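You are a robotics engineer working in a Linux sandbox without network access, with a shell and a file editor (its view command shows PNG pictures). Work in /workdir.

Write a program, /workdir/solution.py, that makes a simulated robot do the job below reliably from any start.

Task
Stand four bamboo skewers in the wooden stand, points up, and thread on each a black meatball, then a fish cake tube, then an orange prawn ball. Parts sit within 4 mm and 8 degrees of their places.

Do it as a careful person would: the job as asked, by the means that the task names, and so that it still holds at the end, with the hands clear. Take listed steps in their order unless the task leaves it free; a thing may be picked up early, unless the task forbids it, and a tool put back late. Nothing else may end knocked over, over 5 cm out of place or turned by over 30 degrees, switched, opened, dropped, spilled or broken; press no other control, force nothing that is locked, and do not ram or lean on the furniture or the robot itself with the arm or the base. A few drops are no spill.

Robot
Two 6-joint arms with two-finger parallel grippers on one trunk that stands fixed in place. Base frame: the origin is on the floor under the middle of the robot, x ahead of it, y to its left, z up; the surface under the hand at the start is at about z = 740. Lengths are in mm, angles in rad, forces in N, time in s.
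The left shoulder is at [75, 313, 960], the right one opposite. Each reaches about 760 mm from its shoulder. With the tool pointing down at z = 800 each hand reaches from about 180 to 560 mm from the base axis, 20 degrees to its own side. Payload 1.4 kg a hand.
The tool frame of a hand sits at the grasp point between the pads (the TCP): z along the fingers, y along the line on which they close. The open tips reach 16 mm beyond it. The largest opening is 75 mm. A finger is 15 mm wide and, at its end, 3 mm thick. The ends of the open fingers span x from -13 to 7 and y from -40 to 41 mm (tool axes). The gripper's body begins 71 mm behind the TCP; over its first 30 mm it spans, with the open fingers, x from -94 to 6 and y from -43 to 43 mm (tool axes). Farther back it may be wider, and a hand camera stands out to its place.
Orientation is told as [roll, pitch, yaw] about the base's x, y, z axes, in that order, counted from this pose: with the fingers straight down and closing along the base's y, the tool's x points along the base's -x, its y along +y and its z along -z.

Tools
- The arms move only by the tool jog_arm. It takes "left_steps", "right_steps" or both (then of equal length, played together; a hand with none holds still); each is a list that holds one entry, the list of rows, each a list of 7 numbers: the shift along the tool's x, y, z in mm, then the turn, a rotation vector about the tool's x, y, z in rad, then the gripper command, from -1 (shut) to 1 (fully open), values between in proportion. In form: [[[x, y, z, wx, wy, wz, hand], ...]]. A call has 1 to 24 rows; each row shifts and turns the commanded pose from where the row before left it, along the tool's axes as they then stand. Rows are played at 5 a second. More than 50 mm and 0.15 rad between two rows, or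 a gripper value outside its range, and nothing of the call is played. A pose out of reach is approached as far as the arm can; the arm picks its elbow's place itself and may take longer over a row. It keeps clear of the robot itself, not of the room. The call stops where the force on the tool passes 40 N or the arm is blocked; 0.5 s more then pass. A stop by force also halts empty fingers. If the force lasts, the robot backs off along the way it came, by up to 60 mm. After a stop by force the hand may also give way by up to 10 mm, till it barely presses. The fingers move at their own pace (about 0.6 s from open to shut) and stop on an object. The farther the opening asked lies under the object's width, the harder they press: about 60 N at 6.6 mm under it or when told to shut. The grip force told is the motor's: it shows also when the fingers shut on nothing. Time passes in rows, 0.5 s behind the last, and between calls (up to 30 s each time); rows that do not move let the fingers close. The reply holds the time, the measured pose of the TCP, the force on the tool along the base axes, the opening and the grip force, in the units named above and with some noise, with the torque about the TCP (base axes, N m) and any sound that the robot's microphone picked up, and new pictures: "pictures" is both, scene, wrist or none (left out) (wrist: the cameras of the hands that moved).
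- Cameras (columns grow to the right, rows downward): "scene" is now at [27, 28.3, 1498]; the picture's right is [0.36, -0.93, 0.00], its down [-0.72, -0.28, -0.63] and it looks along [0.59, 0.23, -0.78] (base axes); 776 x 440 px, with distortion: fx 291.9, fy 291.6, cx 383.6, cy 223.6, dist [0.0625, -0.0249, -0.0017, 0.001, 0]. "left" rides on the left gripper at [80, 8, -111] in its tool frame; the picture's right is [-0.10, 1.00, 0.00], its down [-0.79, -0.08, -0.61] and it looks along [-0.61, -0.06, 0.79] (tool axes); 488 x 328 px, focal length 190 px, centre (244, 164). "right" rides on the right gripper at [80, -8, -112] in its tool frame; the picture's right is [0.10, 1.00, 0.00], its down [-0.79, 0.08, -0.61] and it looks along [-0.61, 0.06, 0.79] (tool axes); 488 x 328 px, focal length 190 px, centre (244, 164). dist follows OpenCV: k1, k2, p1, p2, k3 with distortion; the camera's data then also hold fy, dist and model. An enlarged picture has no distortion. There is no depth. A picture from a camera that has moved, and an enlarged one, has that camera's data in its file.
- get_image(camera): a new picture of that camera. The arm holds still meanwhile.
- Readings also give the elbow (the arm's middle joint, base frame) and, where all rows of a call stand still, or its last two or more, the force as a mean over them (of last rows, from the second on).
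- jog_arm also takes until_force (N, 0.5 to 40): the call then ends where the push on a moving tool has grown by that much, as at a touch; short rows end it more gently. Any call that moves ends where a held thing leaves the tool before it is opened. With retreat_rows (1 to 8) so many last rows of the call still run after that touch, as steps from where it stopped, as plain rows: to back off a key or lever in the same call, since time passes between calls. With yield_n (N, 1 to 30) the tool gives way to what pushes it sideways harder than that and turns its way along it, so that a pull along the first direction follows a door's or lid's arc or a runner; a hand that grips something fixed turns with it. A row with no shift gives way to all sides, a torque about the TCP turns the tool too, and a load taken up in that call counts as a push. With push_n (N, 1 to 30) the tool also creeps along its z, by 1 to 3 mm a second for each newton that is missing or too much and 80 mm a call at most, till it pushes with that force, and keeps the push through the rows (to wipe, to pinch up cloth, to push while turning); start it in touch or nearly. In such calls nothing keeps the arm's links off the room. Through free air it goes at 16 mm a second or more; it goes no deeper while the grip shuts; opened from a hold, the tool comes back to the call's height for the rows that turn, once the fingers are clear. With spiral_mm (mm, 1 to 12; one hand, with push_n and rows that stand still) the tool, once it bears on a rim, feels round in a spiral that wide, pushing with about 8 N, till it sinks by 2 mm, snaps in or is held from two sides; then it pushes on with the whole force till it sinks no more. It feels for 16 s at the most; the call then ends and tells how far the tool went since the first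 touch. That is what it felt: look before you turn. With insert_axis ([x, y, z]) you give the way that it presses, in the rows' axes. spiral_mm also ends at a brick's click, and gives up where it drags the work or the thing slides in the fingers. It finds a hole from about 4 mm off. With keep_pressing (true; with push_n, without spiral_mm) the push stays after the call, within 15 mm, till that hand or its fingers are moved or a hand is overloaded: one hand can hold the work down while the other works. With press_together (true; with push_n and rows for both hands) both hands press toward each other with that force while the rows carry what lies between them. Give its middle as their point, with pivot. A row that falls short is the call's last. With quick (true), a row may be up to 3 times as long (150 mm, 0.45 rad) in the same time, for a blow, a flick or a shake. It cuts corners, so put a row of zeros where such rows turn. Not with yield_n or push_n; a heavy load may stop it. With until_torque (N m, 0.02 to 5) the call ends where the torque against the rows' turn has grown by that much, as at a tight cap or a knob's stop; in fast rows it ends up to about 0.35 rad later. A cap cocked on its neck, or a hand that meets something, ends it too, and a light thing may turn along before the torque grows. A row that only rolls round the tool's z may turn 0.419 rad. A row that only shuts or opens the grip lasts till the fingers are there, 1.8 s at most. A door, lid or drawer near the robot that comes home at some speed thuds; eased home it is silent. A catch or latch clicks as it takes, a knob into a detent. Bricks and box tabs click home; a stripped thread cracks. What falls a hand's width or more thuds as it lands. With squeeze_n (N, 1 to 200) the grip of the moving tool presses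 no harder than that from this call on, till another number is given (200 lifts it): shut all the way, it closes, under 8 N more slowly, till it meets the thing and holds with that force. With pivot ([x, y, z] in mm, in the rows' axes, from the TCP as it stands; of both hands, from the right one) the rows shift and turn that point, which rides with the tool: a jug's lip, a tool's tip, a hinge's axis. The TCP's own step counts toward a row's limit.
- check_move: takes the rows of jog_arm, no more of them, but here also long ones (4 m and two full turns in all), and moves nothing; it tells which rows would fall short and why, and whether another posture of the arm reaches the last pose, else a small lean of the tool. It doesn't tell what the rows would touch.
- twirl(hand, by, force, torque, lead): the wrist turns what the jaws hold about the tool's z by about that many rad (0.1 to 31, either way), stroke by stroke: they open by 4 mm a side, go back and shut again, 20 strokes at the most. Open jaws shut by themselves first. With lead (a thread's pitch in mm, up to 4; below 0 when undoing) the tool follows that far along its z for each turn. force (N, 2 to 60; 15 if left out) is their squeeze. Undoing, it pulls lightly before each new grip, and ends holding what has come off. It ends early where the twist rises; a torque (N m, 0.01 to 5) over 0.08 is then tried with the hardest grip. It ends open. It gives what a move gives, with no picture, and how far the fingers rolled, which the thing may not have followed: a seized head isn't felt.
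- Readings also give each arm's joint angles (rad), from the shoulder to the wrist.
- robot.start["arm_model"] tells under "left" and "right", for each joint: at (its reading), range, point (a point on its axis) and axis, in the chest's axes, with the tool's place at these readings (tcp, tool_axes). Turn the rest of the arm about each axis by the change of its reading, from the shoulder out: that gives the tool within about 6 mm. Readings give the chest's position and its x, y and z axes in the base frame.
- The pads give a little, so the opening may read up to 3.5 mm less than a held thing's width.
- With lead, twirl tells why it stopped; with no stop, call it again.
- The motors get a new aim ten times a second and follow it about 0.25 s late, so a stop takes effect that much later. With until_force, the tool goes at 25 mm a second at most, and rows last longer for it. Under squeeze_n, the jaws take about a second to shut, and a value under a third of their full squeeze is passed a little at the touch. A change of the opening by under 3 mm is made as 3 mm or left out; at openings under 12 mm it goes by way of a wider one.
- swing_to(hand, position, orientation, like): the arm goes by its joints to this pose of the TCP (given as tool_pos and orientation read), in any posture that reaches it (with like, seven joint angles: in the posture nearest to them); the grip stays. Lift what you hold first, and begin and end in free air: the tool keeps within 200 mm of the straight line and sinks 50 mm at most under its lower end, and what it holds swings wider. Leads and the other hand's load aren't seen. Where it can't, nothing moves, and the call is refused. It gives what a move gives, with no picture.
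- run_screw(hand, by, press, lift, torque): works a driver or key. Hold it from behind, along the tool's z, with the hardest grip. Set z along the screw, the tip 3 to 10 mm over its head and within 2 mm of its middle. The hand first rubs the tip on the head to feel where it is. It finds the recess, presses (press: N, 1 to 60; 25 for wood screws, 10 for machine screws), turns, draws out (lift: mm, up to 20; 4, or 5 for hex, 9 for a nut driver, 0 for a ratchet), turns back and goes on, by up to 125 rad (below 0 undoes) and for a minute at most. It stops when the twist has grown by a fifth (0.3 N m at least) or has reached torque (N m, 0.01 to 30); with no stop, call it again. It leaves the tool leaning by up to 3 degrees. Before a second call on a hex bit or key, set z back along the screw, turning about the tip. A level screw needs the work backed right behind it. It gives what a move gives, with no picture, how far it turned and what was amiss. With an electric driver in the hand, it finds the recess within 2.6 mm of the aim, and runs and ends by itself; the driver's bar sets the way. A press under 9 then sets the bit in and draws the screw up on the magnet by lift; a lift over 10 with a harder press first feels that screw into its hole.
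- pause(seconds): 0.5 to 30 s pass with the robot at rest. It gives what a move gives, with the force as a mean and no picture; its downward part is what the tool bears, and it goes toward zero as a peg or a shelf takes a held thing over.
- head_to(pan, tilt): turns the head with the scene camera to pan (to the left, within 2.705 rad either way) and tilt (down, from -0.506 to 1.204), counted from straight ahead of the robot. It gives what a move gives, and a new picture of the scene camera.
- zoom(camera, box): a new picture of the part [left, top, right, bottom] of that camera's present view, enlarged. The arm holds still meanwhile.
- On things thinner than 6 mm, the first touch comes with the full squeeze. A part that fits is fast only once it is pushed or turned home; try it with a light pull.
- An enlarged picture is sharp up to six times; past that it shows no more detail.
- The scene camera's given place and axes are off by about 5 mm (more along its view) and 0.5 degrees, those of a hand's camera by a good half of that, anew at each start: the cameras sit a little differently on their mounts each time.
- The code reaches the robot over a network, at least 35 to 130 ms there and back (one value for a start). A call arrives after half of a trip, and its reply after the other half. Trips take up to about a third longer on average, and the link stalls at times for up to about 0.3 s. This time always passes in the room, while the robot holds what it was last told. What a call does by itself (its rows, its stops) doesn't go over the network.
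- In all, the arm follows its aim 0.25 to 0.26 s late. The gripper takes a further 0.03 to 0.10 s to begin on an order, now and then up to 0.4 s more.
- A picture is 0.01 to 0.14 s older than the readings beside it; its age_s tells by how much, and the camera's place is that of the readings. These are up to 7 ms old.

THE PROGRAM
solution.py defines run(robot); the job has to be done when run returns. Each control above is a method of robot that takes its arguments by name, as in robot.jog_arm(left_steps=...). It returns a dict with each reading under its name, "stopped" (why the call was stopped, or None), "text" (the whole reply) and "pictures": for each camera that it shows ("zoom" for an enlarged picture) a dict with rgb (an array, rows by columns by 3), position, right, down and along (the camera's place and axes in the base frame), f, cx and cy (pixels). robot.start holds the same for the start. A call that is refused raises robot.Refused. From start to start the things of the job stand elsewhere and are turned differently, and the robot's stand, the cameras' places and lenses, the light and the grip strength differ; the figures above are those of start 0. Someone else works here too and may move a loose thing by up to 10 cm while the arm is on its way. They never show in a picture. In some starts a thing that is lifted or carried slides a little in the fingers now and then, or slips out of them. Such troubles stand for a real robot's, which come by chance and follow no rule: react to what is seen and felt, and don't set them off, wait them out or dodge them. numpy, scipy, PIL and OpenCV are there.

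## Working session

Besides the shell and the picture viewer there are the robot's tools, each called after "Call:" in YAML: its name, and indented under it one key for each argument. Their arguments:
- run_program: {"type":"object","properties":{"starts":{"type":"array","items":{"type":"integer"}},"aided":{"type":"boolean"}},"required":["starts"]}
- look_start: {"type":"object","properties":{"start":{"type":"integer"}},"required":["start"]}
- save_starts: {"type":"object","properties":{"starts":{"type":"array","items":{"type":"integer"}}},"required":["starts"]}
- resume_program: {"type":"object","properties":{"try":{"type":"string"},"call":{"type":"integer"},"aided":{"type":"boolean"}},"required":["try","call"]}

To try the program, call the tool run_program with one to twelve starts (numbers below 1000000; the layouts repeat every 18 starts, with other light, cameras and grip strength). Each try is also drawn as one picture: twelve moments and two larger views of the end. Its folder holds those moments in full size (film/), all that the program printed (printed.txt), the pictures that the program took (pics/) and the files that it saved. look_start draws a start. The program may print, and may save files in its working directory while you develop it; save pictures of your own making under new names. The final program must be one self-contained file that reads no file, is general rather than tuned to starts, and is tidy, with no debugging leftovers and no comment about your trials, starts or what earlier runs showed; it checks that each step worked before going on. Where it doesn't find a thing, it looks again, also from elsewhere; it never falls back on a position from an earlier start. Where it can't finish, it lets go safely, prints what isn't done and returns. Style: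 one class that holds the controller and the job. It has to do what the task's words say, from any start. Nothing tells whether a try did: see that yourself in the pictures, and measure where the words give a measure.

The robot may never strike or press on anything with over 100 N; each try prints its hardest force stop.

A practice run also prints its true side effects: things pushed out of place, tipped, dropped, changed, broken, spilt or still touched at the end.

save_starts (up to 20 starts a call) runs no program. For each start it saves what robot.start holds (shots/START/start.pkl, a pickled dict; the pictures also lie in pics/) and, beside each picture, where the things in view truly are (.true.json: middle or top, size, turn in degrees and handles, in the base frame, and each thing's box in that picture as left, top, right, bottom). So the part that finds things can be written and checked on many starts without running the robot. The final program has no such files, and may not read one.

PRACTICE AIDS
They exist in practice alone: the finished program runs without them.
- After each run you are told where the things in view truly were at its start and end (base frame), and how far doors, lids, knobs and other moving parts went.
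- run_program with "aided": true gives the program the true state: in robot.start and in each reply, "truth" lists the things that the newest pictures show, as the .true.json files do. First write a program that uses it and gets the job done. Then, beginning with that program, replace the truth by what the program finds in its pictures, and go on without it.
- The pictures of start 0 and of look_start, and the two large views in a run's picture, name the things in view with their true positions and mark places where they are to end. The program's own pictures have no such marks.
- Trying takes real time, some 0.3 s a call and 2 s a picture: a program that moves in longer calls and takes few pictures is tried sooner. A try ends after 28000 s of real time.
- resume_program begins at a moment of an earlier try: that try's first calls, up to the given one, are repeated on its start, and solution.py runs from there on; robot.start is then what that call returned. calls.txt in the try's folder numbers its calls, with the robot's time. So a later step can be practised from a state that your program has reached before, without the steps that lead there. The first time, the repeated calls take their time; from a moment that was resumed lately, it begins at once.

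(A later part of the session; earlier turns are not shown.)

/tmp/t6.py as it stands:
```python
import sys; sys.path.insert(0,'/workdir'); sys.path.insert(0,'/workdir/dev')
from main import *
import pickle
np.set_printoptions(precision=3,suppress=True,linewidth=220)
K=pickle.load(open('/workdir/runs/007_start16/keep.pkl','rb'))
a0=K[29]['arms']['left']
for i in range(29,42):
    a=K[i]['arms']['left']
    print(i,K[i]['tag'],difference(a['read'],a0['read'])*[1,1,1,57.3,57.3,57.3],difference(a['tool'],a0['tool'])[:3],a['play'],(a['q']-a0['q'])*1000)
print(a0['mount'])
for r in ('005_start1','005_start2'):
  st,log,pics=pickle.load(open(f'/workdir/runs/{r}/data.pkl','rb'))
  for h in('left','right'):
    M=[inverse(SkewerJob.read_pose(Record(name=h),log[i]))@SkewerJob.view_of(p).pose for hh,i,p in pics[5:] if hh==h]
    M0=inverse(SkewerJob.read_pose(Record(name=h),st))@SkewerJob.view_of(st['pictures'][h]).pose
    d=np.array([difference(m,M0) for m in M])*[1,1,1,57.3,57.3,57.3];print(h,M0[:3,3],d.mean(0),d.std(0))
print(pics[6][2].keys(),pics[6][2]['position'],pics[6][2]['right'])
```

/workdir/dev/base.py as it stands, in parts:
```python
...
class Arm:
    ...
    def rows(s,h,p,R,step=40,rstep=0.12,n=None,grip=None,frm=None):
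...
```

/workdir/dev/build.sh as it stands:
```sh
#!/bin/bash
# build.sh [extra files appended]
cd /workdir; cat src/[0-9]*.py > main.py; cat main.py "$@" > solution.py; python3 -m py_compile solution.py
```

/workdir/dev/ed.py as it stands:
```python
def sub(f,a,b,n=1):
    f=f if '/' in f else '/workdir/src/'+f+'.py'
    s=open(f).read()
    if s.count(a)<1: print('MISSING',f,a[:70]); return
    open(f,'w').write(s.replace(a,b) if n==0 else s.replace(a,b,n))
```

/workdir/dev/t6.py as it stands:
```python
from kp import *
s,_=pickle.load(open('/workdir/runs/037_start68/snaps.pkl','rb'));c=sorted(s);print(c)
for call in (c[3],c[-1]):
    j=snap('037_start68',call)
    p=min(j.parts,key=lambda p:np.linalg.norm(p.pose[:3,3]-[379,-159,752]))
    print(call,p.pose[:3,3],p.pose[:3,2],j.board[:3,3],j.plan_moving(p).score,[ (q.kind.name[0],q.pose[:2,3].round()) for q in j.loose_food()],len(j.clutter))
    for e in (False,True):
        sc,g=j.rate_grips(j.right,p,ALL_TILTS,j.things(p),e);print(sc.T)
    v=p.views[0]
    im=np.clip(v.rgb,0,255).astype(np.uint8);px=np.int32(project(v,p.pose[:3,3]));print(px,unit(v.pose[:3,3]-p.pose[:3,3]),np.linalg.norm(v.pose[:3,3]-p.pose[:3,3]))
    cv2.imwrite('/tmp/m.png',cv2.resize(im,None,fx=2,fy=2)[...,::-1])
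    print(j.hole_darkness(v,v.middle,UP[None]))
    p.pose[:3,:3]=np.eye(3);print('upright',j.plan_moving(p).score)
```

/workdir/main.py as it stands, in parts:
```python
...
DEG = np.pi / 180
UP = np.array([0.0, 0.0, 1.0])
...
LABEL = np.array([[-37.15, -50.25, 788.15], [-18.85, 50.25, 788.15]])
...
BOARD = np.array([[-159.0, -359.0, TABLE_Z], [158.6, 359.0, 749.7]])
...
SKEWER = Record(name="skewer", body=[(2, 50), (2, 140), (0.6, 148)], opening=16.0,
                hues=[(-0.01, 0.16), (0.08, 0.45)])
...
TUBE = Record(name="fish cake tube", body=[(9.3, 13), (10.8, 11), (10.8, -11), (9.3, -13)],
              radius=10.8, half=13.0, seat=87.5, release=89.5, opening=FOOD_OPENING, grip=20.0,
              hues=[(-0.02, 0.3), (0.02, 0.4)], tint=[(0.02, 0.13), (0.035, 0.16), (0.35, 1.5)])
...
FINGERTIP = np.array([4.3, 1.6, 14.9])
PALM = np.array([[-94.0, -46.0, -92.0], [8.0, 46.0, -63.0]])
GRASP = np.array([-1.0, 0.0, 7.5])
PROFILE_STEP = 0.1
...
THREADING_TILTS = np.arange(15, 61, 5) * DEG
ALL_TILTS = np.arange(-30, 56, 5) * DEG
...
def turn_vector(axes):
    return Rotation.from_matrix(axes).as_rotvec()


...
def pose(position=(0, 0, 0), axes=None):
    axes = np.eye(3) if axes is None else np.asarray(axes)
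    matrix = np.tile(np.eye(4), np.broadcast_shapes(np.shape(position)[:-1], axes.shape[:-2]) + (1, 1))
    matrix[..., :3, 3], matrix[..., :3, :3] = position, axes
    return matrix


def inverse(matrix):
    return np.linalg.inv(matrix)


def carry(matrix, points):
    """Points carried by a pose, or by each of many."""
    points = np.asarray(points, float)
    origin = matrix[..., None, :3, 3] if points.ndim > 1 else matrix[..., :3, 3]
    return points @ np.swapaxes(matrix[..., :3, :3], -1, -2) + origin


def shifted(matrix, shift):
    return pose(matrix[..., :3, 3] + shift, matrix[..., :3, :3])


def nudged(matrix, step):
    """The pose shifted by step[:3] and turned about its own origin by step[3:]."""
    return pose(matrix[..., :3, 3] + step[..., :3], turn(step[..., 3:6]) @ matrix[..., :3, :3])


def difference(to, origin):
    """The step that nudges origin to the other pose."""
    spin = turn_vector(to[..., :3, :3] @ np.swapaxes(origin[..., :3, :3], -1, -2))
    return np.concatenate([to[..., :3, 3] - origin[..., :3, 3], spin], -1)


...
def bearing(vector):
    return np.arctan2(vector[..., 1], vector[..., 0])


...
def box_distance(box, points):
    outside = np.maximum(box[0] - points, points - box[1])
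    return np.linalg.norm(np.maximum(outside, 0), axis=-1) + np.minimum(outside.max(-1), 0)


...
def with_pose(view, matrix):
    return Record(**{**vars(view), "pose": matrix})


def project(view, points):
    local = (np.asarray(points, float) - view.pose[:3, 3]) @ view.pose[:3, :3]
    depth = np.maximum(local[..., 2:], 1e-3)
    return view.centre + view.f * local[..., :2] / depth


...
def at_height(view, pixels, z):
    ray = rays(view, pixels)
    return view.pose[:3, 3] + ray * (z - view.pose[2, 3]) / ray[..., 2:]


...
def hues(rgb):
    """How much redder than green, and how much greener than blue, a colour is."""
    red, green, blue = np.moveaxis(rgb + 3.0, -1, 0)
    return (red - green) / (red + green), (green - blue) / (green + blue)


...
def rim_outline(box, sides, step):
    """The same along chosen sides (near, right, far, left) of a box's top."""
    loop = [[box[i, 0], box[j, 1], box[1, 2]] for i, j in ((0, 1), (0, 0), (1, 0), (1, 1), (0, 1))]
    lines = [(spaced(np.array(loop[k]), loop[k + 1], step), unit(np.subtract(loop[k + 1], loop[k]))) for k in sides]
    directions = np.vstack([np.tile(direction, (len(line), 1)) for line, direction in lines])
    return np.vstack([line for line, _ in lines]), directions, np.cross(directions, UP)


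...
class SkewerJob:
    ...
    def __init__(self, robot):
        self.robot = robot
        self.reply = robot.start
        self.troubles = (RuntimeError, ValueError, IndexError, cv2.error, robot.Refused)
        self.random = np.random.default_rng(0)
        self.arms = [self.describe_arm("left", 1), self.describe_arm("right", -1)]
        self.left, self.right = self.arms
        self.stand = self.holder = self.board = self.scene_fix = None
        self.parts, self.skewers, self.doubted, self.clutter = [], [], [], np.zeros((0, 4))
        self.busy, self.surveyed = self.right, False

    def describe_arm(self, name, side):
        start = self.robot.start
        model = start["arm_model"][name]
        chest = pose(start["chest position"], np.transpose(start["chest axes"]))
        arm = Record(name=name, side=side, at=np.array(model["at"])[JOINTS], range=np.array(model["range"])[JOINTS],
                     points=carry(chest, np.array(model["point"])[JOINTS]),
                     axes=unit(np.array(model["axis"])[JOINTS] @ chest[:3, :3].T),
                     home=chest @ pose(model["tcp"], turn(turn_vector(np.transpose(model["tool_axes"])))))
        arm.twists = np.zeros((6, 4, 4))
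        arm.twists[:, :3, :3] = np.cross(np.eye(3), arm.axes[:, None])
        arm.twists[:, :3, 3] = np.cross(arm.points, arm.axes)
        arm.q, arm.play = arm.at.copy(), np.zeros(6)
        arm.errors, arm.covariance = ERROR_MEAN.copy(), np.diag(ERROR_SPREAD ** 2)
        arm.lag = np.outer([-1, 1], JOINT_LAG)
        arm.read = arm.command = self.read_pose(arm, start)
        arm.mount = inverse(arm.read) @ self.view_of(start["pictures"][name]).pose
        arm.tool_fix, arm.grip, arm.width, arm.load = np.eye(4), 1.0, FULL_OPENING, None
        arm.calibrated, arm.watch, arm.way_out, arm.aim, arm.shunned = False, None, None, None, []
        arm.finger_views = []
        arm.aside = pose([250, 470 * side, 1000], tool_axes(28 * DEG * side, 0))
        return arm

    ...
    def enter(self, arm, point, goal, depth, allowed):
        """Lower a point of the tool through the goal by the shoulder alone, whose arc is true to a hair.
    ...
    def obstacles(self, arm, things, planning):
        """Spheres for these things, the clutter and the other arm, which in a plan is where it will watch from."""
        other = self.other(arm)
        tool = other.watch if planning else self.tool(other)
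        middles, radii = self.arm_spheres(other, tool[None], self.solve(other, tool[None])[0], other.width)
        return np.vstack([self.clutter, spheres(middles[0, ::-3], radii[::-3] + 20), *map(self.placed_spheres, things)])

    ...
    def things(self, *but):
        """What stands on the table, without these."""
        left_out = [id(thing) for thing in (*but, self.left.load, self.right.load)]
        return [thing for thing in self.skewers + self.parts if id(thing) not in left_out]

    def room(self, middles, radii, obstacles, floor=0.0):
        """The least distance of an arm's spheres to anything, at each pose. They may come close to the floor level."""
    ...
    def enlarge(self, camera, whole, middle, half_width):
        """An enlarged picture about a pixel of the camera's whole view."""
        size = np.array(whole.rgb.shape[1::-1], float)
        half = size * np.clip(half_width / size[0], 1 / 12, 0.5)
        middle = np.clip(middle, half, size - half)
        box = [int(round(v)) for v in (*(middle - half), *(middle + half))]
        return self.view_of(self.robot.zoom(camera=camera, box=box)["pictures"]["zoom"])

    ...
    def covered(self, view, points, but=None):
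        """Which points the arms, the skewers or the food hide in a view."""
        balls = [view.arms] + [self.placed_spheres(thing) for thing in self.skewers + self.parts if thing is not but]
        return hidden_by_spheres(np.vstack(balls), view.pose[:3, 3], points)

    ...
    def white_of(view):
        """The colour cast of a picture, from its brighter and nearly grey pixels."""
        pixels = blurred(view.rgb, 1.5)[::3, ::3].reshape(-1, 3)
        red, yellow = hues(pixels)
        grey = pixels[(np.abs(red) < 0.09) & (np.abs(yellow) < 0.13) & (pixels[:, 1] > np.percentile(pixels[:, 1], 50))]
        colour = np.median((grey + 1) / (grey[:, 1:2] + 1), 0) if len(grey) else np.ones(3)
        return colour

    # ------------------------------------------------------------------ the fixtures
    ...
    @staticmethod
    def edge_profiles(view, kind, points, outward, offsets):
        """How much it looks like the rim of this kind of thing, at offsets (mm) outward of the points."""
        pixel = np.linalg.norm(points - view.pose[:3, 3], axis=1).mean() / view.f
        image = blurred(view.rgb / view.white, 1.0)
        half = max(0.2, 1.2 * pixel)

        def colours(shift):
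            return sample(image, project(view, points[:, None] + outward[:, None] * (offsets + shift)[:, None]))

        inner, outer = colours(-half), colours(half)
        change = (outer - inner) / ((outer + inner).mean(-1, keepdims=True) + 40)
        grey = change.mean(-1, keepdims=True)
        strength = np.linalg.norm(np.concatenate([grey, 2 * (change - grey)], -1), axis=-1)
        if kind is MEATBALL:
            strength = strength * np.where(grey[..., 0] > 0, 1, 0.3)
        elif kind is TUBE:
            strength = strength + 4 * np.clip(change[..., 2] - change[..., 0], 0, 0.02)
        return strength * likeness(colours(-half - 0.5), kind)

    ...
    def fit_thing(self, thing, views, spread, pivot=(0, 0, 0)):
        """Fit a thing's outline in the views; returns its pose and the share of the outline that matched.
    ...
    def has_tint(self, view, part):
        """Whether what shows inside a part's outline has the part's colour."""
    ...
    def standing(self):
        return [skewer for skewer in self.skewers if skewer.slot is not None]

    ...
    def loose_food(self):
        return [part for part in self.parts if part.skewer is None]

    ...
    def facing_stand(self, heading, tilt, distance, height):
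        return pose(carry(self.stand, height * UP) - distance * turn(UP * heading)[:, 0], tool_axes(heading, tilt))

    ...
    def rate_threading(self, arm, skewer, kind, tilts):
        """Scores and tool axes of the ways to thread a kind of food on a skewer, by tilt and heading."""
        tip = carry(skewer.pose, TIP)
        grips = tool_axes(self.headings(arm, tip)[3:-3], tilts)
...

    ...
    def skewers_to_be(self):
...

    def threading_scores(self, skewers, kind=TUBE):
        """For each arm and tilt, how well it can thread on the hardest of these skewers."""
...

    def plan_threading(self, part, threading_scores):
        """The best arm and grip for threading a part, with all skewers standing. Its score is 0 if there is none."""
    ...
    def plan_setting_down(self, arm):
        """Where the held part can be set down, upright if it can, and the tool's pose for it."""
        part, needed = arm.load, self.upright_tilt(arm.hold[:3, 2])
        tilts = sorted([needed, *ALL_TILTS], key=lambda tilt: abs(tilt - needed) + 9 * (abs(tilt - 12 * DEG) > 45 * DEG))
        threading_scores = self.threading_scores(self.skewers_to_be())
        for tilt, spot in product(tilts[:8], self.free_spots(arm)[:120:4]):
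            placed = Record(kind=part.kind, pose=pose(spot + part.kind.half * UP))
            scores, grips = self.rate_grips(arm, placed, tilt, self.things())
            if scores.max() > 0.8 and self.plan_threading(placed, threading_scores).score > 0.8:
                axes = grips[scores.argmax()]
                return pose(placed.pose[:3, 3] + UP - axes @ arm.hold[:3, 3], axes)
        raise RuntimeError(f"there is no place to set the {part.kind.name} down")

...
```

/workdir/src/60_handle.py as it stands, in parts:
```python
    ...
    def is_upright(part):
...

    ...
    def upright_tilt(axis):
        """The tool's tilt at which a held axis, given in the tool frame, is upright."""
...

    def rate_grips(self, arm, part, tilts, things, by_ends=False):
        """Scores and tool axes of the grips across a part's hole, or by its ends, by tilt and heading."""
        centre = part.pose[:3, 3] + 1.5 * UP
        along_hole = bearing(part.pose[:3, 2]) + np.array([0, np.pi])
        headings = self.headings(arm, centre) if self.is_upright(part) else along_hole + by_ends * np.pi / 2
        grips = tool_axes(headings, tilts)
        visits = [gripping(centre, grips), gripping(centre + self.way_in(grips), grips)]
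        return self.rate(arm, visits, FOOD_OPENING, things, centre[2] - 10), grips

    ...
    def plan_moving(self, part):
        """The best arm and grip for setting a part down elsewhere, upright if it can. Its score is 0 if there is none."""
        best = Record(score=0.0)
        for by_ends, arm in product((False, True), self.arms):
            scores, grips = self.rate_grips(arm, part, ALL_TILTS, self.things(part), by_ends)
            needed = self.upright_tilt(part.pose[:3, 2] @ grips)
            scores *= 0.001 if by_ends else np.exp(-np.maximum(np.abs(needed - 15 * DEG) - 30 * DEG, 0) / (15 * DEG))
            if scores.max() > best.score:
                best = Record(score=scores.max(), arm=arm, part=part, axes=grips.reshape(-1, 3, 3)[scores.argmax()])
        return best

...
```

```bash
cd /workdir && cat > /tmp/e.py <<'EOF'
import sys; sys.path.insert(0,'/workdir/dev')
from ed import sub
f='/workdir/src/60_handle.py'
sub(f,'''    def rate_grips(self, arm, part, tilts, things, by_ends=False):
        """Scores and tool axes of the grips across a part's hole, or by its ends, by tilt and heading."""
        centre = part.pose[:3, 3] + 1.5 * UP
        along_hole = bearing(part.pose[:3, 2]) + np.array([0, np.pi])
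        headings = self.headings(arm, centre) if self.is_upright(part) else along_hole + by_ends * np.pi / 2
''','''    def rate_grips(self, arm, part, tilts, things, makeshift=False):
        """Scores and tool axes of the grips across a part's hole, by tilt and heading.

        A makeshift grip takes a lying tube by its ends, and a ball from any side.
        """
        centre = part.pose[:3, 3] + 1.5 * UP
        headings = bearing(part.pose[:3, 2]) + np.array([0, np.pi]) + makeshift * np.pi / 2
        if self.is_upright(part) or (makeshift and part.kind is not TUBE):
            headings = self.headings(arm, centre)
''')
sub(f,'''        for by_ends, arm in product((False, True), self.arms):
            scores, grips = self.rate_grips(arm, part, ALL_TILTS, self.things(part), by_ends)
            needed = self.upright_tilt(part.pose[:3, 2] @ grips)
            scores *= 0.001 if by_ends else np.exp(''','''        for makeshift, arm in product((False, True), self.arms):
            scores, grips = self.rate_grips(arm, part, ALL_TILTS, self.things(part), makeshift)
            needed = self.upright_tilt(part.pose[:3, 2] @ grips)
            scores *= 0.001 if makeshift else np.exp(''')
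EOF
python3 /tmp/e.py; dev/build.sh dev/hooks.py; cd dev && python3 t6.py 2>&1 | head -20; cat hooks.py
```

```text
[16, 35, 83, 95, 132, 143, 181, 192, 226, 231, 235, 238, 242, 246, 287, 322, 334, 371, 376, 380, 393, 431, 436, 440, 471, 476, 480, 483, 486, 489, 504, 529, 539, 558, 568, 595, 604, 630, 644, 673, 682, 707, 719, 744, 760, 786, 800, 824, 839, 865, 880, 906, 922, 947, 957, 980, 996, 1020, 1030, 1052, 1066, 1079, 1092, 1105, 1118, 1131, 1144, 1157, 1170, 1183, 1196, 1209, 1222]
95 [ 379.4  -158.73  752.51] [-0.95 -0.3   0.01] [551.13 -36.1    0.  ] 0.0010851626679642386 [('m', array([361.,  77.])), ('f', array([633., 131.])), ('p', array([351., -89.])), ('f', array([700., 235.])), ('p', array([ 335., -243.])), ('m', array([348.,   8.])), ('p', array([400., -73.])), ('f', array([570., -98.])), ('p', array([ 379., -159.])), ('f', array([566., 216.])), ('m', array([351., 169.])), ('m', array([458., 306.]))] 180
[[ 0.  0.  0.  0.  0.  0.  0.  0.  0.  0.  0.  0.  0.  0.  0.  0.  0.  0.]
 [ 0. -0. -0. -0.  0.  0.  0.  0.  0.  0.  0.  0.  0.  0.  0.  0.  0.  0.]]
[[ 0.    0.    0.    0.    0.    0.    0.    0.    0.    0.   -0.   -0.   -0.   -0.   -0.   -0.   -0.   -0.  ]
 [ 0.    0.    0.    0.    0.    0.    0.    0.    0.    0.    0.    0.    0.    0.    0.    0.   -0.   -0.  ]
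 [ 0.    0.    0.    0.    0.    0.    0.    0.    0.    0.    0.    0.    0.    0.    0.    0.    0.    0.  ]
 [-0.   -0.   -0.   -0.   -0.    0.    0.    0.    0.    0.    0.    0.    0.    0.    0.    0.    0.    0.  ]
 [-0.   -0.   -0.   -0.   -0.    0.    0.    0.    0.    0.    0.    0.    0.    0.    0.    0.    0.    0.  ]
 [-0.   -0.   -0.   -0.   -0.    0.    0.92  0.94  0.97  1.02  1.07  1.03  1.01  0.99  0.99  1.01  1.04  1.09]
 [ 0.   -0.   -0.   -0.    0.    0.    0.    0.    0.    0.    0.    0.    0.    0.    0.    0.    0.    0.  ]
 [ 0.   -0.   -0.   -0.    0.    0.    0.    0.    0.    0.    0.    0.    0.    0.    0.    0.    0.    0.  ]
 [ 0.   -0.   -0.   -0.   -0.    0.    0.    0.    0.    0.    0.    0.    0.    0.    0.    0.    0.    0.  ]
 [-0.   -0.   -0.   -0.   -0.    0.    0.    0.    0.    0.    0.    0.    0.    0.    0.    0.    0.    0.  ]
 [-0.   -0.   -0.   -0.    0.    0.    0.    0.    0.    0.    0.    0.    0.    0.    0.    0.    0.    0.  ]
 [-0.   -0.   -0.   -0.    0.    0.    0.    0.    0.    0.    0.    0.    0.    0.    0.    0.    0.    0.  ]
 [-0.    0.    0.    0.    0.    0.    0.    0.    0.    0.    0.    0.    0.    0.   -0.   -0.    0.    0.  ]
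 [-0.   -0.    0.    0.    0.    0.    0.    0.    0.    0.    0.    0.   -0.   -0.   -0.   -0.   -0.   -0.  ]
 [ 0.    0.    0.    0.    0.    0.    0.    0.    0.    0.    0.   -0.   -0.   -0.   -0.   -0.   -0.   -0.  ]]
[144 204] [-0.24  0.85  0.47] 534.9136913354198


import pickle, traceback, time as _time, builtins
np.set_printoptions(precision=2, suppress=True, linewidth=220)
KEEP_VIEWS = True
RESUME = None
import io
CONSTS = dict(SKEWER=SKEWER, MEATBALL=MEATBALL, TUBE=TUBE, PRAWN=PRAWN)
class Spy:
    def __init__(s, r): s.r = r; s.start = r.start; s.truth = []; s.Refused = r.Refused; s.calls = 0; s.pics = 0
    def __getattr__(s, n):
        def f(**k):
            out = getattr(s.r, n)(**k); s.calls += 1; s.pics += len(out.get('pictures') or {})
            if out.get('truth') and out.get('pictures'): s.truth = out['truth']
            return out
        return f
def fmt(x):
    if isinstance(x, Record):
        if hasattr(x, 'side'): return x.name
        if hasattr(x, 'kind'): return '%s%s' % (x.kind.name, np.round(x.pose[:3, 3], 1))
        if hasattr(x, 'body'): return x.name
        if hasattr(x, 'score'): return 'plan(%s %s %.2f)' % (x.arm.name, fmt(x.part), x.score)
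        return 'view'
    if isinstance(x, np.ndarray):
        if x.shape == (4, 4): return 'P%s z%s' % (np.round(x[:3, 3], 1), np.round(x[:3, 2], 3))
        if x.size > 8: return 'array'
        return str(x)
    if isinstance(x, (list, tuple)): return '[' + ','.join(map(fmt, x)) + ']'
    if isinstance(x, float): return '%.2f' % x
    return str(x)[:30]
class Dev(SkewerJob):
    depth = 0
    def say(s, *a):
        s.logf.write('%6.1f c%-4d %s%s\n' % (s.reply['clock'], s.robot.calls, ' ' * s.depth, ' '.join(map(str, a)))); s.logf.flush()
    def __init__(s, robot):
        s.logf = open('log.txt', 'w'); s.kept = []; s.W = None
        s.images, s.packs, s.snaps = {}, [], {}
        if RESUME:
            s.robot, s.reply = robot, robot.start; s.restore(*RESUME)
        else: super().__init__(robot)
    def snapshot(s):
        job = s
        class P(pickle.Pickler):
            def persistent_id(self, o):
                for n, c in CONSTS.items():
                    if o is c: return n
                if isinstance(o, np.ndarray) and o.ndim == 3 and o.size > 100000:
                    if id(o) not in job.images: job.images[id(o)] = (len(job.packs), o); job.packs.append(cv2.imencode('.png', np.clip(o, 0, 255).astype(np.uint8))[1])
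                    used.add(id(o)); return job.images[id(o)][0]
        used = set(); f = io.BytesIO()
        P(f).dump({k: v for k, v in vars(s).items() if k not in ('robot', 'logf', 'kept', 'images', 'packs', 'snaps', 'reply', 'troubles')})
        s.images = {k: v for k, v in s.images.items() if k in used}
        s.snaps[s.robot.calls] = f.getvalue()
    def restore(s, run, call):
        snaps, packs = pickle.load(open('/workdir/runs/%s/snaps.pkl' % run, 'rb'))
        class U(pickle.Unpickler):
            def persistent_load(self, n): return CONSTS[n] if isinstance(n, str) else cv2.imdecode(packs[n], cv2.IMREAD_UNCHANGED).astype(np.float32)
        vars(s).update(U(io.BytesIO(snaps[call])).load()); s.robot.calls = call; s.troubles = (RuntimeError, ValueError, s.robot.Refused)
        vars(s).setdefault('doubted', [])
        for p in s.parts: vars(p).setdefault('sure', True)
    def do_next_step(s):
        s.snapshot(); s.say('STEP'); return super().do_next_step()
    def keep(s, tag, **extra):
        st = {a.name: dict(q=a.q.copy(), read=a.read.copy(), width=a.width, mount=a.mount, errors=a.errors.copy(), play=a.play.copy(), fix=a.tool_fix,
                           load=None if a.load is None else a.load.kind.name, hold=getattr(a, 'hold', None), calibrated=a.calibrated) for a in s.arms}
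        things = [(t.kind.name, t.pose.copy()) for t in s.skewers + s.parts]
        s.kept.append(dict(tag=tag, call=s.robot.calls, arms=st, stand=s.stand, holder=s.holder, board=s.board, things=things, truth=s.robot.truth, W=s.world(), **extra))
        return len(s.kept) - 1
    def pack(s, v):
        if not hasattr(v, 'packed'):
            v.packed = cv2.imencode('.png', np.clip(v.rgb, 0, 255).astype(np.uint8))[1]
        return {k: x for k, x in vars(v).items() if k != 'rgb'}
    def world(s):
        if s.stand is None: return None
        if s.W is None and s.scene_fix is not None and s.skewers:
            y0 = min((-40, 60, 110), key=lambda y: abs(y - s.stand[1, 3]))
            s.W = s.stand @ inverse(flat_pose(477, y0, 0))
        return s.W
    def vs_truth(s, kind, place):
        if s.world() is None: return ''
        name = 'bamboo' if kind is SKEWER else kind.name
        p = carry(place, TIP / 2 if kind is SKEWER else np.zeros(3))
        c = [(carry(s.W, t['centre']), t) for t in s.robot.truth if name in t['name'] and 'centre' in t]
        if not c: return ''
        q, t = min(c, key=lambda c: np.linalg.norm(c[0] - p))
        return 'est-true %s tilt %.1f/%.1f' % (np.round(p - q, 1), np.arccos(min(abs(place[2, 2]), 1)) / DEG, t.get('tilt', -1))
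    def fit_thing(s, thing, views, spread, pivot=(0, 0, 0)):
        place, share = super().fit_thing(thing, views, spread, pivot)
        if not getattr(s, 'quiet', False) and (share > 0.3 or s.depth < 1 or not getattr(s, 'surveying', False)):
            n = s.keep('fit', kind=thing.kind.name, before=thing.pose.copy(), place=place, share=share, spread=spread, pivot=np.array(pivot, float),
                       index=[t is thing for t in s.skewers + s.parts], held=[a.name for a in s.arms if a.load is thing], views=[s.pack(v) for v in views] if KEEP_VIEWS else [])
            d = difference(place, thing.pose)
            s.say('fit#%d' % n, thing.kind.name, 'share %.2f' % share, 'moved', d[:3], d[3:] / DEG, s.vs_truth(thing.kind, place))
        return place, share
    def find_skewers(s, *a):
        s.surveying = True; super().find_skewers(*a); s.surveying = False
    def examine(s, *a):
        s.quiet = True
        part = super().examine(*a)
        s.quiet = False
        if part is not None: s.say('found' if part.sure else 'found DOUBT', fmt(part), part.pose[:3, 2], s.vs_truth(part.kind, part.pose))
        return part
    def look(s, arm):
        a = s.tool(arm); ok = super().look(arm); e = difference(s.tool(arm), a)
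        n = s.keep('look', hand=arm.name, ok=ok, views=[s.pack(arm.whole)] if KEEP_VIEWS and not ok else [])
        s.say('look#%d' % n, arm.name, ok, e[:3], e[3:] / DEG)
        return ok
    def drive(s, arm, path):
        q0 = arm.q.copy(); ok = super().drive(arm, path)
        want = s.chain(arm, np.array(path[-1]))[0]; e = difference(s.chain(arm, arm.q)[0], want)
        s.say('drive', arm.name, len(path), 'dq', np.round((path[-1] - q0) * 1000).astype(int), 'err', np.round((arm.q - path[-1]) * 1000, 1), e[:3], 'F', s.reply[arm.name + '_wrist_force'], 'w', arm.width, s.reply[arm.name + '_finger_force'], s.reply['stopped'] or '')
        return ok
    def verdict(s):
        T = s.robot.r.get_image(camera='scene').get('truth')
        if not T or s.stand is None: return ''
        y0 = min((-40, 60, 110), key=lambda y: abs(y - s.stand[1, 3])); out = []
        for y in STAND_SLOTS:
            for n, z in (('bamboo', 836), ('meatball', 824), ('tube', 849.5), ('prawn', 875)):
                c = [(np.linalg.norm(np.subtract(t['centre'], [477, y0 + y, z])), min(t['tilt'], 180 - t['tilt'])) for t in T if n in t['name'] and 'centre' in t]
                out.append(min(c) if c else (999, 0))
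        out = np.array(out); return 'WORST %.1f mm %d deg' % tuple(out.max(0))
    def set_opening(s, arm, opening, *o):
        super().set_opening(arm, opening, *o)
        s.say('opening', arm.name, '%.1f' % opening, o, '->', arm.width, s.reply[arm.name + '_finger_force'], s.reply['stopped'] or '')
    def take_readings(s, reply):
        super().take_readings(reply)
        t = reply.get('text', '')
        for key in ('sound', 'heard', 'thud', 'slid', 'left the'):
            if key in t: s.say('TEXT', ' | '.join(l for l in t.splitlines() if key in l)[:200]); break
def traced(name):
    inner = getattr(SkewerJob, name)
    def f(s, *a, **k):
        s.say(name, *map(fmt, a)); s.depth += 1
        try:
            r = inner(s, *a, **k)
            if r is not None: s.say('=', fmt(r))
            return r
        except RuntimeError as e:
            if not hasattr(e, 'seen'): e.seen = True; s.say('RAISE', e)
            raise
        finally: s.depth -= 1
    setattr(Dev, name, f)
for _n in ('survey calibrate travel glide settle enter watch fetch_skewer insert_skewer fetch_food thread set_down close_on let_go sight_threading '
           'recover find_fixtures overlook seat straighten give_up inspect').split():
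    if hasattr(SkewerJob, _n): traced(_n)
def run(robot):
    j = Dev(Spy(robot)); t0 = _time.process_time()
    try: j.run()
    except Exception: traceback.print_exc(); j.say(traceback.format_exc())
    finally:
        print(j.verdict(), 'clock %.0f calls %d pics %d cpu %.0f' % (j.reply['clock'], j.robot.calls, j.robot.pics, _time.process_time() - t0))
        pickle.dump(j.kept, open('keep.pkl', 'wb')); pickle.dump((j.snaps, j.packs), open('snaps.pkl', 'wb'))
```

```bash
cd /workdir && awk 'length>120{print FILENAME":"FNR": "length}' src/*.py | wc -l; awk 'length>120{print FILENAME":"FNR": "$0}' src/*.py; python3 - <<'EOF'
import re
s=open('/workdir/main.py').read()
for n in re.findall(r'def (\w+)',s)+re.findall(r'^([A-Z_]+) =',s,re.M):
    if len(re.findall(r'\b'+n+r'\b',s))<2: print('unused',n)
EOF
python3 -m pyflakes main.py 2>&1 | head; python3 -m pycodestyle --version; df -h /workdir | tail -1; du -sh runs
```

```text
27
src/10_geom.py:249:     outside = sum(np.maximum(low - hue, 0) + np.maximum(hue - high, 0) for hue, (low, high) in zip(hues(rgb), kind.hues))
src/20_arm.py:146:                 rows.append([*np.round(step[:3, 3], 4).tolist(), *np.round(turn_vector(step[:3, :3]), 6).tolist(), arm.grip])
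src/20_arm.py:159:         position, orientation, like = (self.reply[arm.name + key] for key in ("_tool_pos", "_orientation", "_joint angles"))
src/25_plan.py:64:                 gaps = np.minimum(gaps, box_distance(box, carry(inverse(place), middles.reshape(-1, 3))).reshape(gaps.shape)
src/25_plan.py:68:             near = obstacles[box_distance(np.array([points.min(0), points.max(0)]), obstacles[:, :3]) - obstacles[:, 3] < 80]
src/25_plan.py:83:             aside = self.random.normal(0, 0.3 * rise + 5, 3) * [1, 1, 0] - self.random.uniform() * back if chance else -back
src/25_plan.py:86:             passes.insert(1, shifted(nudged(passes[0], difference(passes[1], passes[0]) / 2), self.random.normal(0, [70, 70, 25])))
src/25_plan.py:103:                 ends = [room[k] - 1 + keep / 80 * np.linalg.norm(path[:, :3, 3] - path[k, :3, 3], axis=1) for k in (0, -1)]
src/25_plan.py:136:             q, able, margin = q.reshape(len(visits), -1, 6)[:, margin > 0.03], able[margin > 0.03], margin[margin > 0.03]
src/25_plan.py:141:             handy = np.minimum(550 / np.linalg.norm(out, axis=1), 1) * np.minimum(1 + 45 * DEG + arm.side * bearing(out), 1)
src/30_see.py:67:         for body, place, outline, sign in ((0, self.stand, stand, 1), (0, self.stand, rim_outline(LABEL, range(4), step), -1),
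src/30_see.py:68:                                            (1, self.holder, holder, 1), (2, self.board, rim_outline(BOARD, sides, 2 * step), -1)):
src/30_see.py:135:                 return np.sum((project(with_pose(view, nudged(prior, start + x)), points) - found) * normals, -1) / noise
src/40_things.py:75:             profiles = np.vstack([self.edge_profiles(outline[0], thing.kind, *outline[1:], offsets) for outline in outlines])
src/45_survey.py:64:             shown &= box_distance(LABEL, carry(inverse(self.stand), at_height(view, project(view, points), LABEL[0, 2]))) > 3
src/45_survey.py:93:                 part.pose, share = self.fit_thing(part, [view], np.diag([doubt, doubt, 0.3, 0, 0, 0.2 * (axis is not UP)]))
src/45_survey.py:95:             if share < (0.55 if kind is TUBE and axis is UP else 0.72) or self.covered(view, centre[None])[0] or not self.has_tint(view, part):
src/50_ready.py:118:             target = self.facing_stand(ahead + swing * arm.side * DEG, tilt * DEG, distance, height + 70 * bool(self.standing()))
src/50_ready.py:122:                 arm.finger_views.append(self.enlarge(arm.name, arm.whole, project(with_pose(arm.whole, arm.mount), np.zeros(3)), 80))
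src/60_handle.py:64:         shifts, turns = ((2, 0.8, 10), (1, 3, 3)) if thing.kind is SKEWER else ((2, 0.8, 2), (0, 5 * (thing.kind is TUBE), 0))
src/60_handle.py:131:             if np.linalg.norm(difference(skewer.pose, slot)[3:]) > 2.5 * DEG or not self.enter(arm, arm.hold[:3, 3], rim, 6, 0.7):
src/60_handle.py:208:         return [np.min([self.rate_threading(arm, skewer, kind, THREADING_TILTS)[0].max(1) for skewer in skewers], 0) for arm in self.arms]
src/60_handle.py:224:         """The best arm and grip for setting a part down elsewhere, upright if it can. Its score is 0 if there is none."""
src/60_handle.py:269:         tilts = sorted([needed, *ALL_TILTS], key=lambda tilt: abs(tilt - needed) + 9 * (abs(tilt - 12 * DEG) > 45 * DEG))
src/60_handle.py:351:         """Take a full skewer that leans in its slot by its last part, and set it upright with that as a counterweight."""
src/60_handle.py:353:         arm, scores, grips = max(((arm, *self.rate_threading(arm, skewer, part.kind, THREADING_TILTS[2:6])) for arm in self.arms),
src/70_job.py:27:         return (part for part in self.loose_food() if part.sure and self.plan_threading(part, threading_scores).score < 0.8)
unused __init__
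unused PALM
python3.13: No module named pyflakes
/dev/vda        252G   13G   69G  16% /
11G	runs
python3.13: No module named pycodestyle
```

```bash
cd /workdir && cp -r src /tmp/src_before_tidy && cat > /tmp/e.py <<'EOF'
import sys; sys.path.insert(0,'/workdir/dev')
from ed import sub
S='/workdir/src/'
sub(S+'01_const.py','PALM = np.array([[-94.0, -46.0, -92.0], [8.0, 46.0, -63.0]])\n','')
f=S+'10_geom.py'
sub(f,'''    outside = sum(np.maximum(low - hue, 0) + np.maximum(hue - high, 0) for hue, (low, high) in zip(hues(rgb), kind.hues))
''','''    outside = sum(np.abs(hue - np.clip(hue, *span)) for hue, span in zip(hues(rgb), kind.hues))
''')
f=S+'20_arm.py'
sub(f,'''                rows.append([*np.round(step[:3, 3], 4).tolist(), *np.round(turn_vector(step[:3, :3]), 6).tolist(), arm.grip])
''','''                rows.append(np.r_[np.round(step[:3, 3], 4), np.round(turn_vector(step[:3, :3]), 6), arm.grip].tolist())
''')
sub(f,'''        position, orientation, like = (self.reply[arm.name + key] for key in ("_tool_pos", "_orientation", "_joint angles"))
''','''        keys = ("_tool_pos", "_orientation", "_joint angles")
        position, orientation, like = (self.reply[arm.name + key] for key in keys)
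''')
f=S+'25_plan.py'
sub(f,'''                gaps = np.minimum(gaps, box_distance(box, carry(inverse(place), middles.reshape(-1, 3))).reshape(gaps.shape)
                                  + 7 * (floor >= box[1, 2]))
''','''                gaps = np.minimum(gaps, box_distance(box, carry(inverse(place), middles)) + 7 * (floor >= box[1, 2]))
''')
sub(f,'''            near = obstacles[box_distance(np.array([points.min(0), points.max(0)]), obstacles[:, :3]) - obstacles[:, 3] < 80]
''','''            bounds = np.array([points.min(0), points.max(0)])
            near = obstacles[box_distance(bounds, obstacles[:, :3]) - obstacles[:, 3] < 80]
''')
sub(f,'''            aside = self.random.normal(0, 0.3 * rise + 5, 3) * [1, 1, 0] - self.random.uniform() * back if chance else -back
            passes.append(shifted(end_pose, rise * UP + aside))
''','''            if chance:
                back = self.random.normal(0, 0.3 * rise + 5, 3) * [1, 1, 0] + self.random.uniform() * back
            passes.append(shifted(end_pose, rise * UP - back))
''')
sub(f,'''            passes.insert(1, shifted(nudged(passes[0], difference(passes[1], passes[0]) / 2), self.random.normal(0, [70, 70, 25])))
''','''            halfway = nudged(passes[0], difference(passes[1], passes[0]) / 2)
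            passes.insert(1, shifted(halfway, self.random.normal(0, [70, 70, 25])))
''')
sub(f,'''                ends = [room[k] - 1 + keep / 80 * np.linalg.norm(path[:, :3, 3] - path[k, :3, 3], axis=1) for k in (0, -1)]
                if np.any(room < np.minimum(keep, np.minimum(*ends))):
''','''                near_ends = room[[0, -1]] - 1 + keep / 80 * cdist(path[:, :3, 3], path[[0, -1], :3, 3])
                if np.any(room < np.minimum(keep, near_ends.min(1))):
''')
sub(f,'''            q, able, margin = q.reshape(len(visits), -1, 6)[:, margin > 0.03], able[margin > 0.03], margin[margin > 0.03]
''','''            good = margin > 0.03
            q, able, margin = q.reshape(len(visits), -1, 6)[:, good], able[good], margin[good]
''')
sub(f,'''            handy = np.minimum(550 / np.linalg.norm(out, axis=1), 1) * np.minimum(1 + 45 * DEG + arm.side * bearing(out), 1)
''','''            handy = np.minimum(550 / np.linalg.norm(out, axis=1), 1)
            handy *= np.minimum(1 + 45 * DEG + arm.side * bearing(out), 1)
''')
f=S+'30_see.py'
sub(f,'''        for body, place, outline, sign in ((0, self.stand, stand, 1), (0, self.stand, rim_outline(LABEL, range(4), step), -1),
                                           (1, self.holder, holder, 1), (2, self.board, rim_outline(BOARD, sides, 2 * step), -1)):
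''','''        label, board = rim_outline(LABEL, range(4), step), rim_outline(BOARD, sides, 2 * step)
        for body, place, outline, sign in ((0, self.stand, stand, 1), (0, self.stand, label, -1),
                                           (1, self.holder, holder, 1), (2, self.board, board, -1)):
''')
sub(f,'''                return np.sum((project(with_pose(view, nudged(prior, start + x)), points) - found) * normals, -1) / noise
''','''                moved = with_pose(view, nudged(prior, start + x))
                return np.sum((project(moved, points) - found) * normals, -1) / noise
''')
sub(f,'''        colour = np.median((grey + 1) / (grey[:, 1:2] + 1), 0) if len(grey) else np.ones(3)
        return colour
''','''        return np.median((grey + 1) / (grey[:, 1:2] + 1), 0) if len(grey) else np.ones(3)
''')
f=S+'40_things.py'
sub(f,'''            profiles = np.vstack([self.edge_profiles(outline[0], thing.kind, *outline[1:], offsets) for outline in outlines])
''','''            profiles = np.vstack([self.edge_profiles(thing.kind, offsets, *outline) for outline in outlines])
''')
sub(f,'def edge_profiles(view, kind, points, outward, offsets):','def edge_profiles(kind, offsets, view, points, outward):')
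f=S+'45_survey.py'
sub(f,'''            shown &= box_distance(LABEL, carry(inverse(self.stand), at_height(view, project(view, points), LABEL[0, 2]))) > 3
''','''            on_stand = carry(inverse(self.stand), at_height(view, project(view, points), LABEL[0, 2]))
            shown &= box_distance(LABEL, on_stand) > 3
''')
sub(f,'''                part.pose, share = self.fit_thing(part, [view], np.diag([doubt, doubt, 0.3, 0, 0, 0.2 * (axis is not UP)]))
''','''                spread = np.diag([doubt, doubt, 0.3, 0, 0, 0.2 * (axis is not UP)])
                part.pose, share = self.fit_thing(part, [view], spread)
''')
sub(f,'''            centre = part.pose[:3, 3]
            if share < (0.55 if kind is TUBE and axis is UP else 0.72) or self.covered(view, centre[None])[0] or not self.has_tint(view, part):
''','''            centre, least = part.pose[:3, 3], 0.55 if kind is TUBE and axis is UP else 0.72
            if share < least or self.covered(view, centre[None])[0] or not self.has_tint(view, part):
''')
f=S+'50_ready.py'
sub(f,'''            target = self.facing_stand(ahead + swing * arm.side * DEG, tilt * DEG, distance, height + 70 * bool(self.standing()))
''','''            over_skewers = 70 * bool(self.standing())
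            target = self.facing_stand(ahead + swing * arm.side * DEG, tilt * DEG, distance, height + over_skewers)
''')
sub(f,'''                arm.finger_views.append(self.enlarge(arm.name, arm.whole, project(with_pose(arm.whole, arm.mount), np.zeros(3)), 80))
''','''                between_pads = project(with_pose(arm.whole, arm.mount), np.zeros(3))
                arm.finger_views.append(self.enlarge(arm.name, arm.whole, between_pads, 80))
''')
f=S+'60_handle.py'
sub(f,'''        shifts, turns = ((2, 0.8, 10), (1, 3, 3)) if thing.kind is SKEWER else ((2, 0.8, 2), (0, 5 * (thing.kind is TUBE), 0))
''','''        shifts, turns = (2, 0.8, 2), (0, 5 * (thing.kind is TUBE), 0)
        if thing.kind is SKEWER:
            shifts, turns = (2, 0.8, 10), (1, 3, 3)
''')
sub(f,'''            if np.linalg.norm(difference(skewer.pose, slot)[3:]) > 2.5 * DEG or not self.enter(arm, arm.hold[:3, 3], rim, 6, 0.7):
''','''            askew = np.linalg.norm(difference(skewer.pose, slot)[3:]) > 2.5 * DEG
            if askew or not self.enter(arm, arm.hold[:3, 3], rim, 6, 0.7):
''')
sub(f,'''        return [np.min([self.rate_threading(arm, skewer, kind, THREADING_TILTS)[0].max(1) for skewer in skewers], 0) for arm in self.arms]
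''','''        return [np.min([self.rate_threading(arm, skewer, kind, THREADING_TILTS)[0].max(1) for skewer in skewers], 0)
                for arm in self.arms]
''')
sub(f,'''"""The best arm and grip for setting a part down elsewhere, upright if it can. Its score is 0 if there is none."""''','''"""The same for setting a part down elsewhere, upright if it can."""''')
sub(f,'''        tilts = sorted([needed, *ALL_TILTS], key=lambda tilt: abs(tilt - needed) + 9 * (abs(tilt - 12 * DEG) > 45 * DEG))
''','''        tilts = sorted([needed, *ALL_TILTS], key=lambda tilt: (abs(tilt - 12 * DEG) > 45 * DEG, abs(tilt - needed)))
''')
sub(f,'''"""Take a full skewer that leans in its slot by its last part, and set it upright with that as a counterweight."""''','''"""Take a full skewer that leans by its last part, and set it upright with that as a counterweight."""''')
sub(f,'''        arm, scores, grips = max(((arm, *self.rate_threading(arm, skewer, part.kind, THREADING_TILTS[2:6])) for arm in self.arms),
                                 key=lambda choice: choice[1].max())
''','''        choices = [(arm, *self.rate_threading(arm, skewer, part.kind, THREADING_TILTS[2:6])) for arm in self.arms]
        arm, scores, grips = max(choices, key=lambda choice: choice[1].max())
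''')
f=S+'70_job.py'
sub(f,'''        threading_scores = self.threading_scores(self.skewers_to_be())
        return (part for part in self.loose_food() if part.sure and self.plan_threading(part, threading_scores).score < 0.8)
''','''        scores = self.threading_scores(self.skewers_to_be())
        return (part for part in self.loose_food() if part.sure and self.plan_threading(part, scores).score < 0.8)
''')
sub(S+'20_arm.py','''        arm.finger_views = []
''','''        arm.finger_views, arm.whole, arm.hold, arm.bound_for = [], None, None, None
''')
sub(S+'20_arm.py','''self.stand = self.holder = self.board = self.scene_fix = None''','''self.stand = self.holder = self.board = self.scene = self.scene_fix = None''')
import re
for n in ('40_things','50_ready','30_see','10_geom','01_const','20_arm','25_plan','45_survey','60_handle','70_job'):
    p=S+n+'.py'; s=open(p).read().strip('\n')+'\n'
    lead={'01_const':'\n','10_geom':'\n\n','20_arm':'\n\n'}.get(n,'\n')
    open(p,'w').write(lead+s)
EOF
python3 /tmp/e.py; cat src/00_head.py | tail -5; dev/build.sh dev/hooks.py; awk 'length>120{print FILENAME":"FNR": "$0}' main.py; python3 - <<'EOF'
import re
s=open('/workdir/main.py').read()
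for m in re.finditer(r'\n{3,}(.*)',s):
    if m.group(1).startswith(' ') or len(m.group(0))-len(m.group(1))>3: print(repr(m.group(0)[:60]))
for m in re.finditer(r'[^\n]\n{1,2}((def|class) .*)',s): print('need2',m.group(1))
for m in re.finditer(r'[^\n]\n(    (def|# ---).*)',s):
    if '@static' not in s[m.start()-14:m.start()+1]: print('need1',m.group(1))
EOF
sed -n 55,125p main.py
```

```text
               hues=[(0.1, 0.45), (0.12, 0.7)], tint=[(0.15, 0.4), (0.18, 0.6), (0.25, 1.5)])
FOOD = (MEATBALL, TUBE, PRAWN)
TUBE_BORE = 5.0
HOLE_PLAY = 1.3

              radius=10.8, half=13.0, seat=87.5, release=89.5, opening=FOOD_OPENING, grip=20.0,
              hues=[(-0.02, 0.3), (0.02, 0.4)], tint=[(0.02, 0.13), (0.035, 0.16), (0.35, 1.5)])
PRAWN = Record(name="prawn ball", body=BALL, radius=13.25, half=12.5, seat=113.0, release=114.5,
               opening=FOOD_OPENING, grip=25.8,
               hues=[(0.1, 0.45), (0.12, 0.7)], tint=[(0.15, 0.4), (0.18, 0.6), (0.25, 1.5)])
FOOD = (MEATBALL, TUBE, PRAWN)
TUBE_BORE = 5.0
HOLE_PLAY = 1.3


# The arms.
FULL_OPENING = 75.0
FULL_SQUEEZE = 200.0
SKEWER_SQUEEZE = 15.0
LEAST_STROKE = 3.0
LEAST_HOLD = 0.4
TRUNK = np.array([[-300.0, -420.0, 0.0], [178.0, 420.0, 865.0]])
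CLEARANCES = (16.0, 14.0, 10.0, 6.0)
STRAIGHT_ELBOW = 0.24
BENT_ELBOW = 0.6
WRIST = np.array([-45.0, 0.0, -185.0])
WRIST_REACH = 600.0
JOINT_LAG = np.array([0.007, 0.021, 0.013, 0.014, 0.007, 0.009])
LINK_WEIGHTS = np.array([13.7, 9.8, 4.4, 3.9, 6.9])
SLACK = np.array([0.14, 0.05, 0.02, 0.02, 0.1, 0.07]) * DEG
PLAY_WIDTH = 0.003

# An arm's errors, six of each: joint offsets, sag per N m, gear slack, the shoulder's pose,
# what is left at the present place, and the camera's mount.
LOCAL = slice(24, 30)
ERROR_MEAN = np.r_[np.zeros(12), -SLACK, np.zeros(18)]
ERROR_SPREAD = np.r_[np.array([1.2, 1.2, 1.2, 2.2, 2.5, 4.0]) * DEG,
                     np.array([0.01, 0.08, 0.1, 0.4, 1.2, 0.3]) * DEG,
                     np.full(6, 0.04 * DEG),
                     8, 8, 8, np.array([0.7, 1.3, 0.7]) * DEG,
                     0.45, 0.45, 0.4, np.full(3, 0.08 * DEG),
                     3, 3, 3, np.full(3, 0.35 * DEG)]

SCENE_SPREAD = np.r_[5, 5, 8, np.full(3, 0.5 * DEG)]
MOUNT_SPREAD = np.r_[4, 4, 4, np.full(3, 0.3 * DEG)]

# The hand in its tool frame. A finger is told by rows of z, front x, back x and thickness.
FINGER = np.array([[15.5, -6, 5, 2.4], [-12, -31, 6, 6.5], [-32, -50, 7, 14.5], [-43, -62, 7.5, 19],
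                   [-52, -90, 8, 23], [-66, -94, 8, 24]])
FINGERTIP = np.array([4.3, 1.6, 14.9])
GRASP = np.array([-1.0, 0.0, 7.5])
PROFILE_STEP = 0.1
MAP_STEP = 2.0
TABLE_MAP = ((-400, 190), (-640, 640))
DIRECTIONS = np.array([[np.sqrt(1 - z * z) * np.cos(2.39996 * k), np.sqrt(1 - z * z) * np.sin(2.39996 * k), z]
                       for k, z in enumerate((np.arange(3000) + 0.5) / 3000)])

# Rows of swing and tilt (degrees), distance from the stand's middle, and height.
CALIBRATION_POSES = ((0, 15, 110, 960), (0, 40, 130, 900), (-20, 25, 90, 900), (25, 30, 90, 890),
                     (0, 48, 70, 880), (0, 10, 100, 870))
THREADING_TILTS = np.arange(15, 61, 5) * DEG
ALL_TILTS = np.arange(-30, 56, 5) * DEG
SKEWER_GRIP = np.array([0.0, 0.0, 88.0])
MOST_LEAN = 1.0 * DEG
MOST_STEPS = 110
MOST_TROUBLES = 14
LEAN_PIVOT = np.array([0.0, 0.0, 12.0])
LEAN_SPREAD = np.diag([0.6, 0.6, 0.8, 2 * DEG, 2 * DEG, 1 * DEG])


def unit(v):
    v = np.asarray(v, float)
    return v / np.maximum(np.linalg.norm(v, axis=-1, keepdims=True), 1e-12)


def turn(vector):
```

```bash
cd /workdir && cat > /tmp/e.py <<'EOF'
import sys; sys.path.insert(0,'/workdir/dev')
from ed import sub
S='/workdir/src/'
p=S+'00_head.py'; s=open(p).read().rstrip('\n')+'\n'; open(p,'w').write(s)
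f=S+'01_const.py'
sub(f,'''                     3, 3, 3, np.full(3, 0.35 * DEG)]

SCENE_SPREAD = np.r_[5, 5, 8, np.full(3, 0.5 * DEG)]
MOUNT_SPREAD = np.r_[4, 4, 4, np.full(3, 0.3 * DEG)]
''','''                     3, 3, 3, np.full(3, 0.35 * DEG)]
''')
sub(f,'''GRASP = np.array([-1.0, 0.0, 7.5])
PROFILE_STEP = 0.1
''','''GRASP = np.array([-1.0, 0.0, 7.5])

# Seeing: how far cameras and skewers may be from their given poses, and the grids that are searched.
SCENE_SPREAD = np.r_[5, 5, 8, np.full(3, 0.5 * DEG)]
MOUNT_SPREAD = np.r_[4, 4, 4, np.full(3, 0.3 * DEG)]
LEAN_PIVOT = np.array([0.0, 0.0, 12.0])
LEAN_SPREAD = np.diag([0.6, 0.6, 0.8, 2 * DEG, 2 * DEG, 1 * DEG])
PROFILE_STEP = 0.1
''')
sub(f,'''MOST_TROUBLES = 14
LEAN_PIVOT = np.array([0.0, 0.0, 12.0])
LEAN_SPREAD = np.diag([0.6, 0.6, 0.8, 2 * DEG, 2 * DEG, 1 * DEG])
''','''MOST_TROUBLES = 14
''')
sub(f,'''# Rows of swing and tilt (degrees), distance from the stand's middle, and height.
''','''# The job. A calibration pose is a swing and a tilt (degrees), a distance from the stand's middle and a height.
''')
EOF
python3 /tmp/e.py; dev/build.sh dev/hooks.py; sed -n 1,62p main.py | tail -20; cd dev; grep -n "edge_profiles\|PALM" *.py | head
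```

```text
SKEWER = Record(name="skewer", body=[(2, 50), (2, 140), (0.6, 148)], opening=16.0,
                hues=[(-0.01, 0.16), (0.08, 0.45)])

# The food in the order of threading; its hole runs along z. It is let go of at one height on the
# skewer (release) and slides to another (seat).
# tint holds the ranges of the median hues and of the median brightness against the surroundings.
FOOD_OPENING = 39.0
BALL = [(13.25 * np.sin(a), 13.25 * np.cos(a)) for a in np.linspace(20, 160, 15) * DEG]
MEATBALL = Record(name="meatball", body=BALL, radius=13.25, half=12.5, seat=62.0, release=89.5,
                  opening=FOOD_OPENING, grip=24.5,
                  hues=[(-0.06, 0.06), (-0.08, 0.08)], tint=[(-0.05, 0.06), (-0.06, 0.07), (0.0, 0.55)])
TUBE = Record(name="fish cake tube", body=[(9.3, 13), (10.8, 11), (10.8, -11), (9.3, -13)],
              radius=10.8, half=13.0, seat=87.5, release=89.5, opening=FOOD_OPENING, grip=20.0,
              hues=[(-0.02, 0.3), (0.02, 0.4)], tint=[(0.02, 0.13), (0.035, 0.16), (0.35, 1.5)])
PRAWN = Record(name="prawn ball", body=BALL, radius=13.25, half=12.5, seat=113.0, release=114.5,
               opening=FOOD_OPENING, grip=25.8,
               hues=[(0.1, 0.45), (0.12, 0.7)], tint=[(0.15, 0.4), (0.18, 0.6), (0.25, 1.5)])
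FOOD = (MEATBALL, TUBE, PRAWN)
TUBE_BORE = 5.0
HOLE_PLAY = 1.3
```

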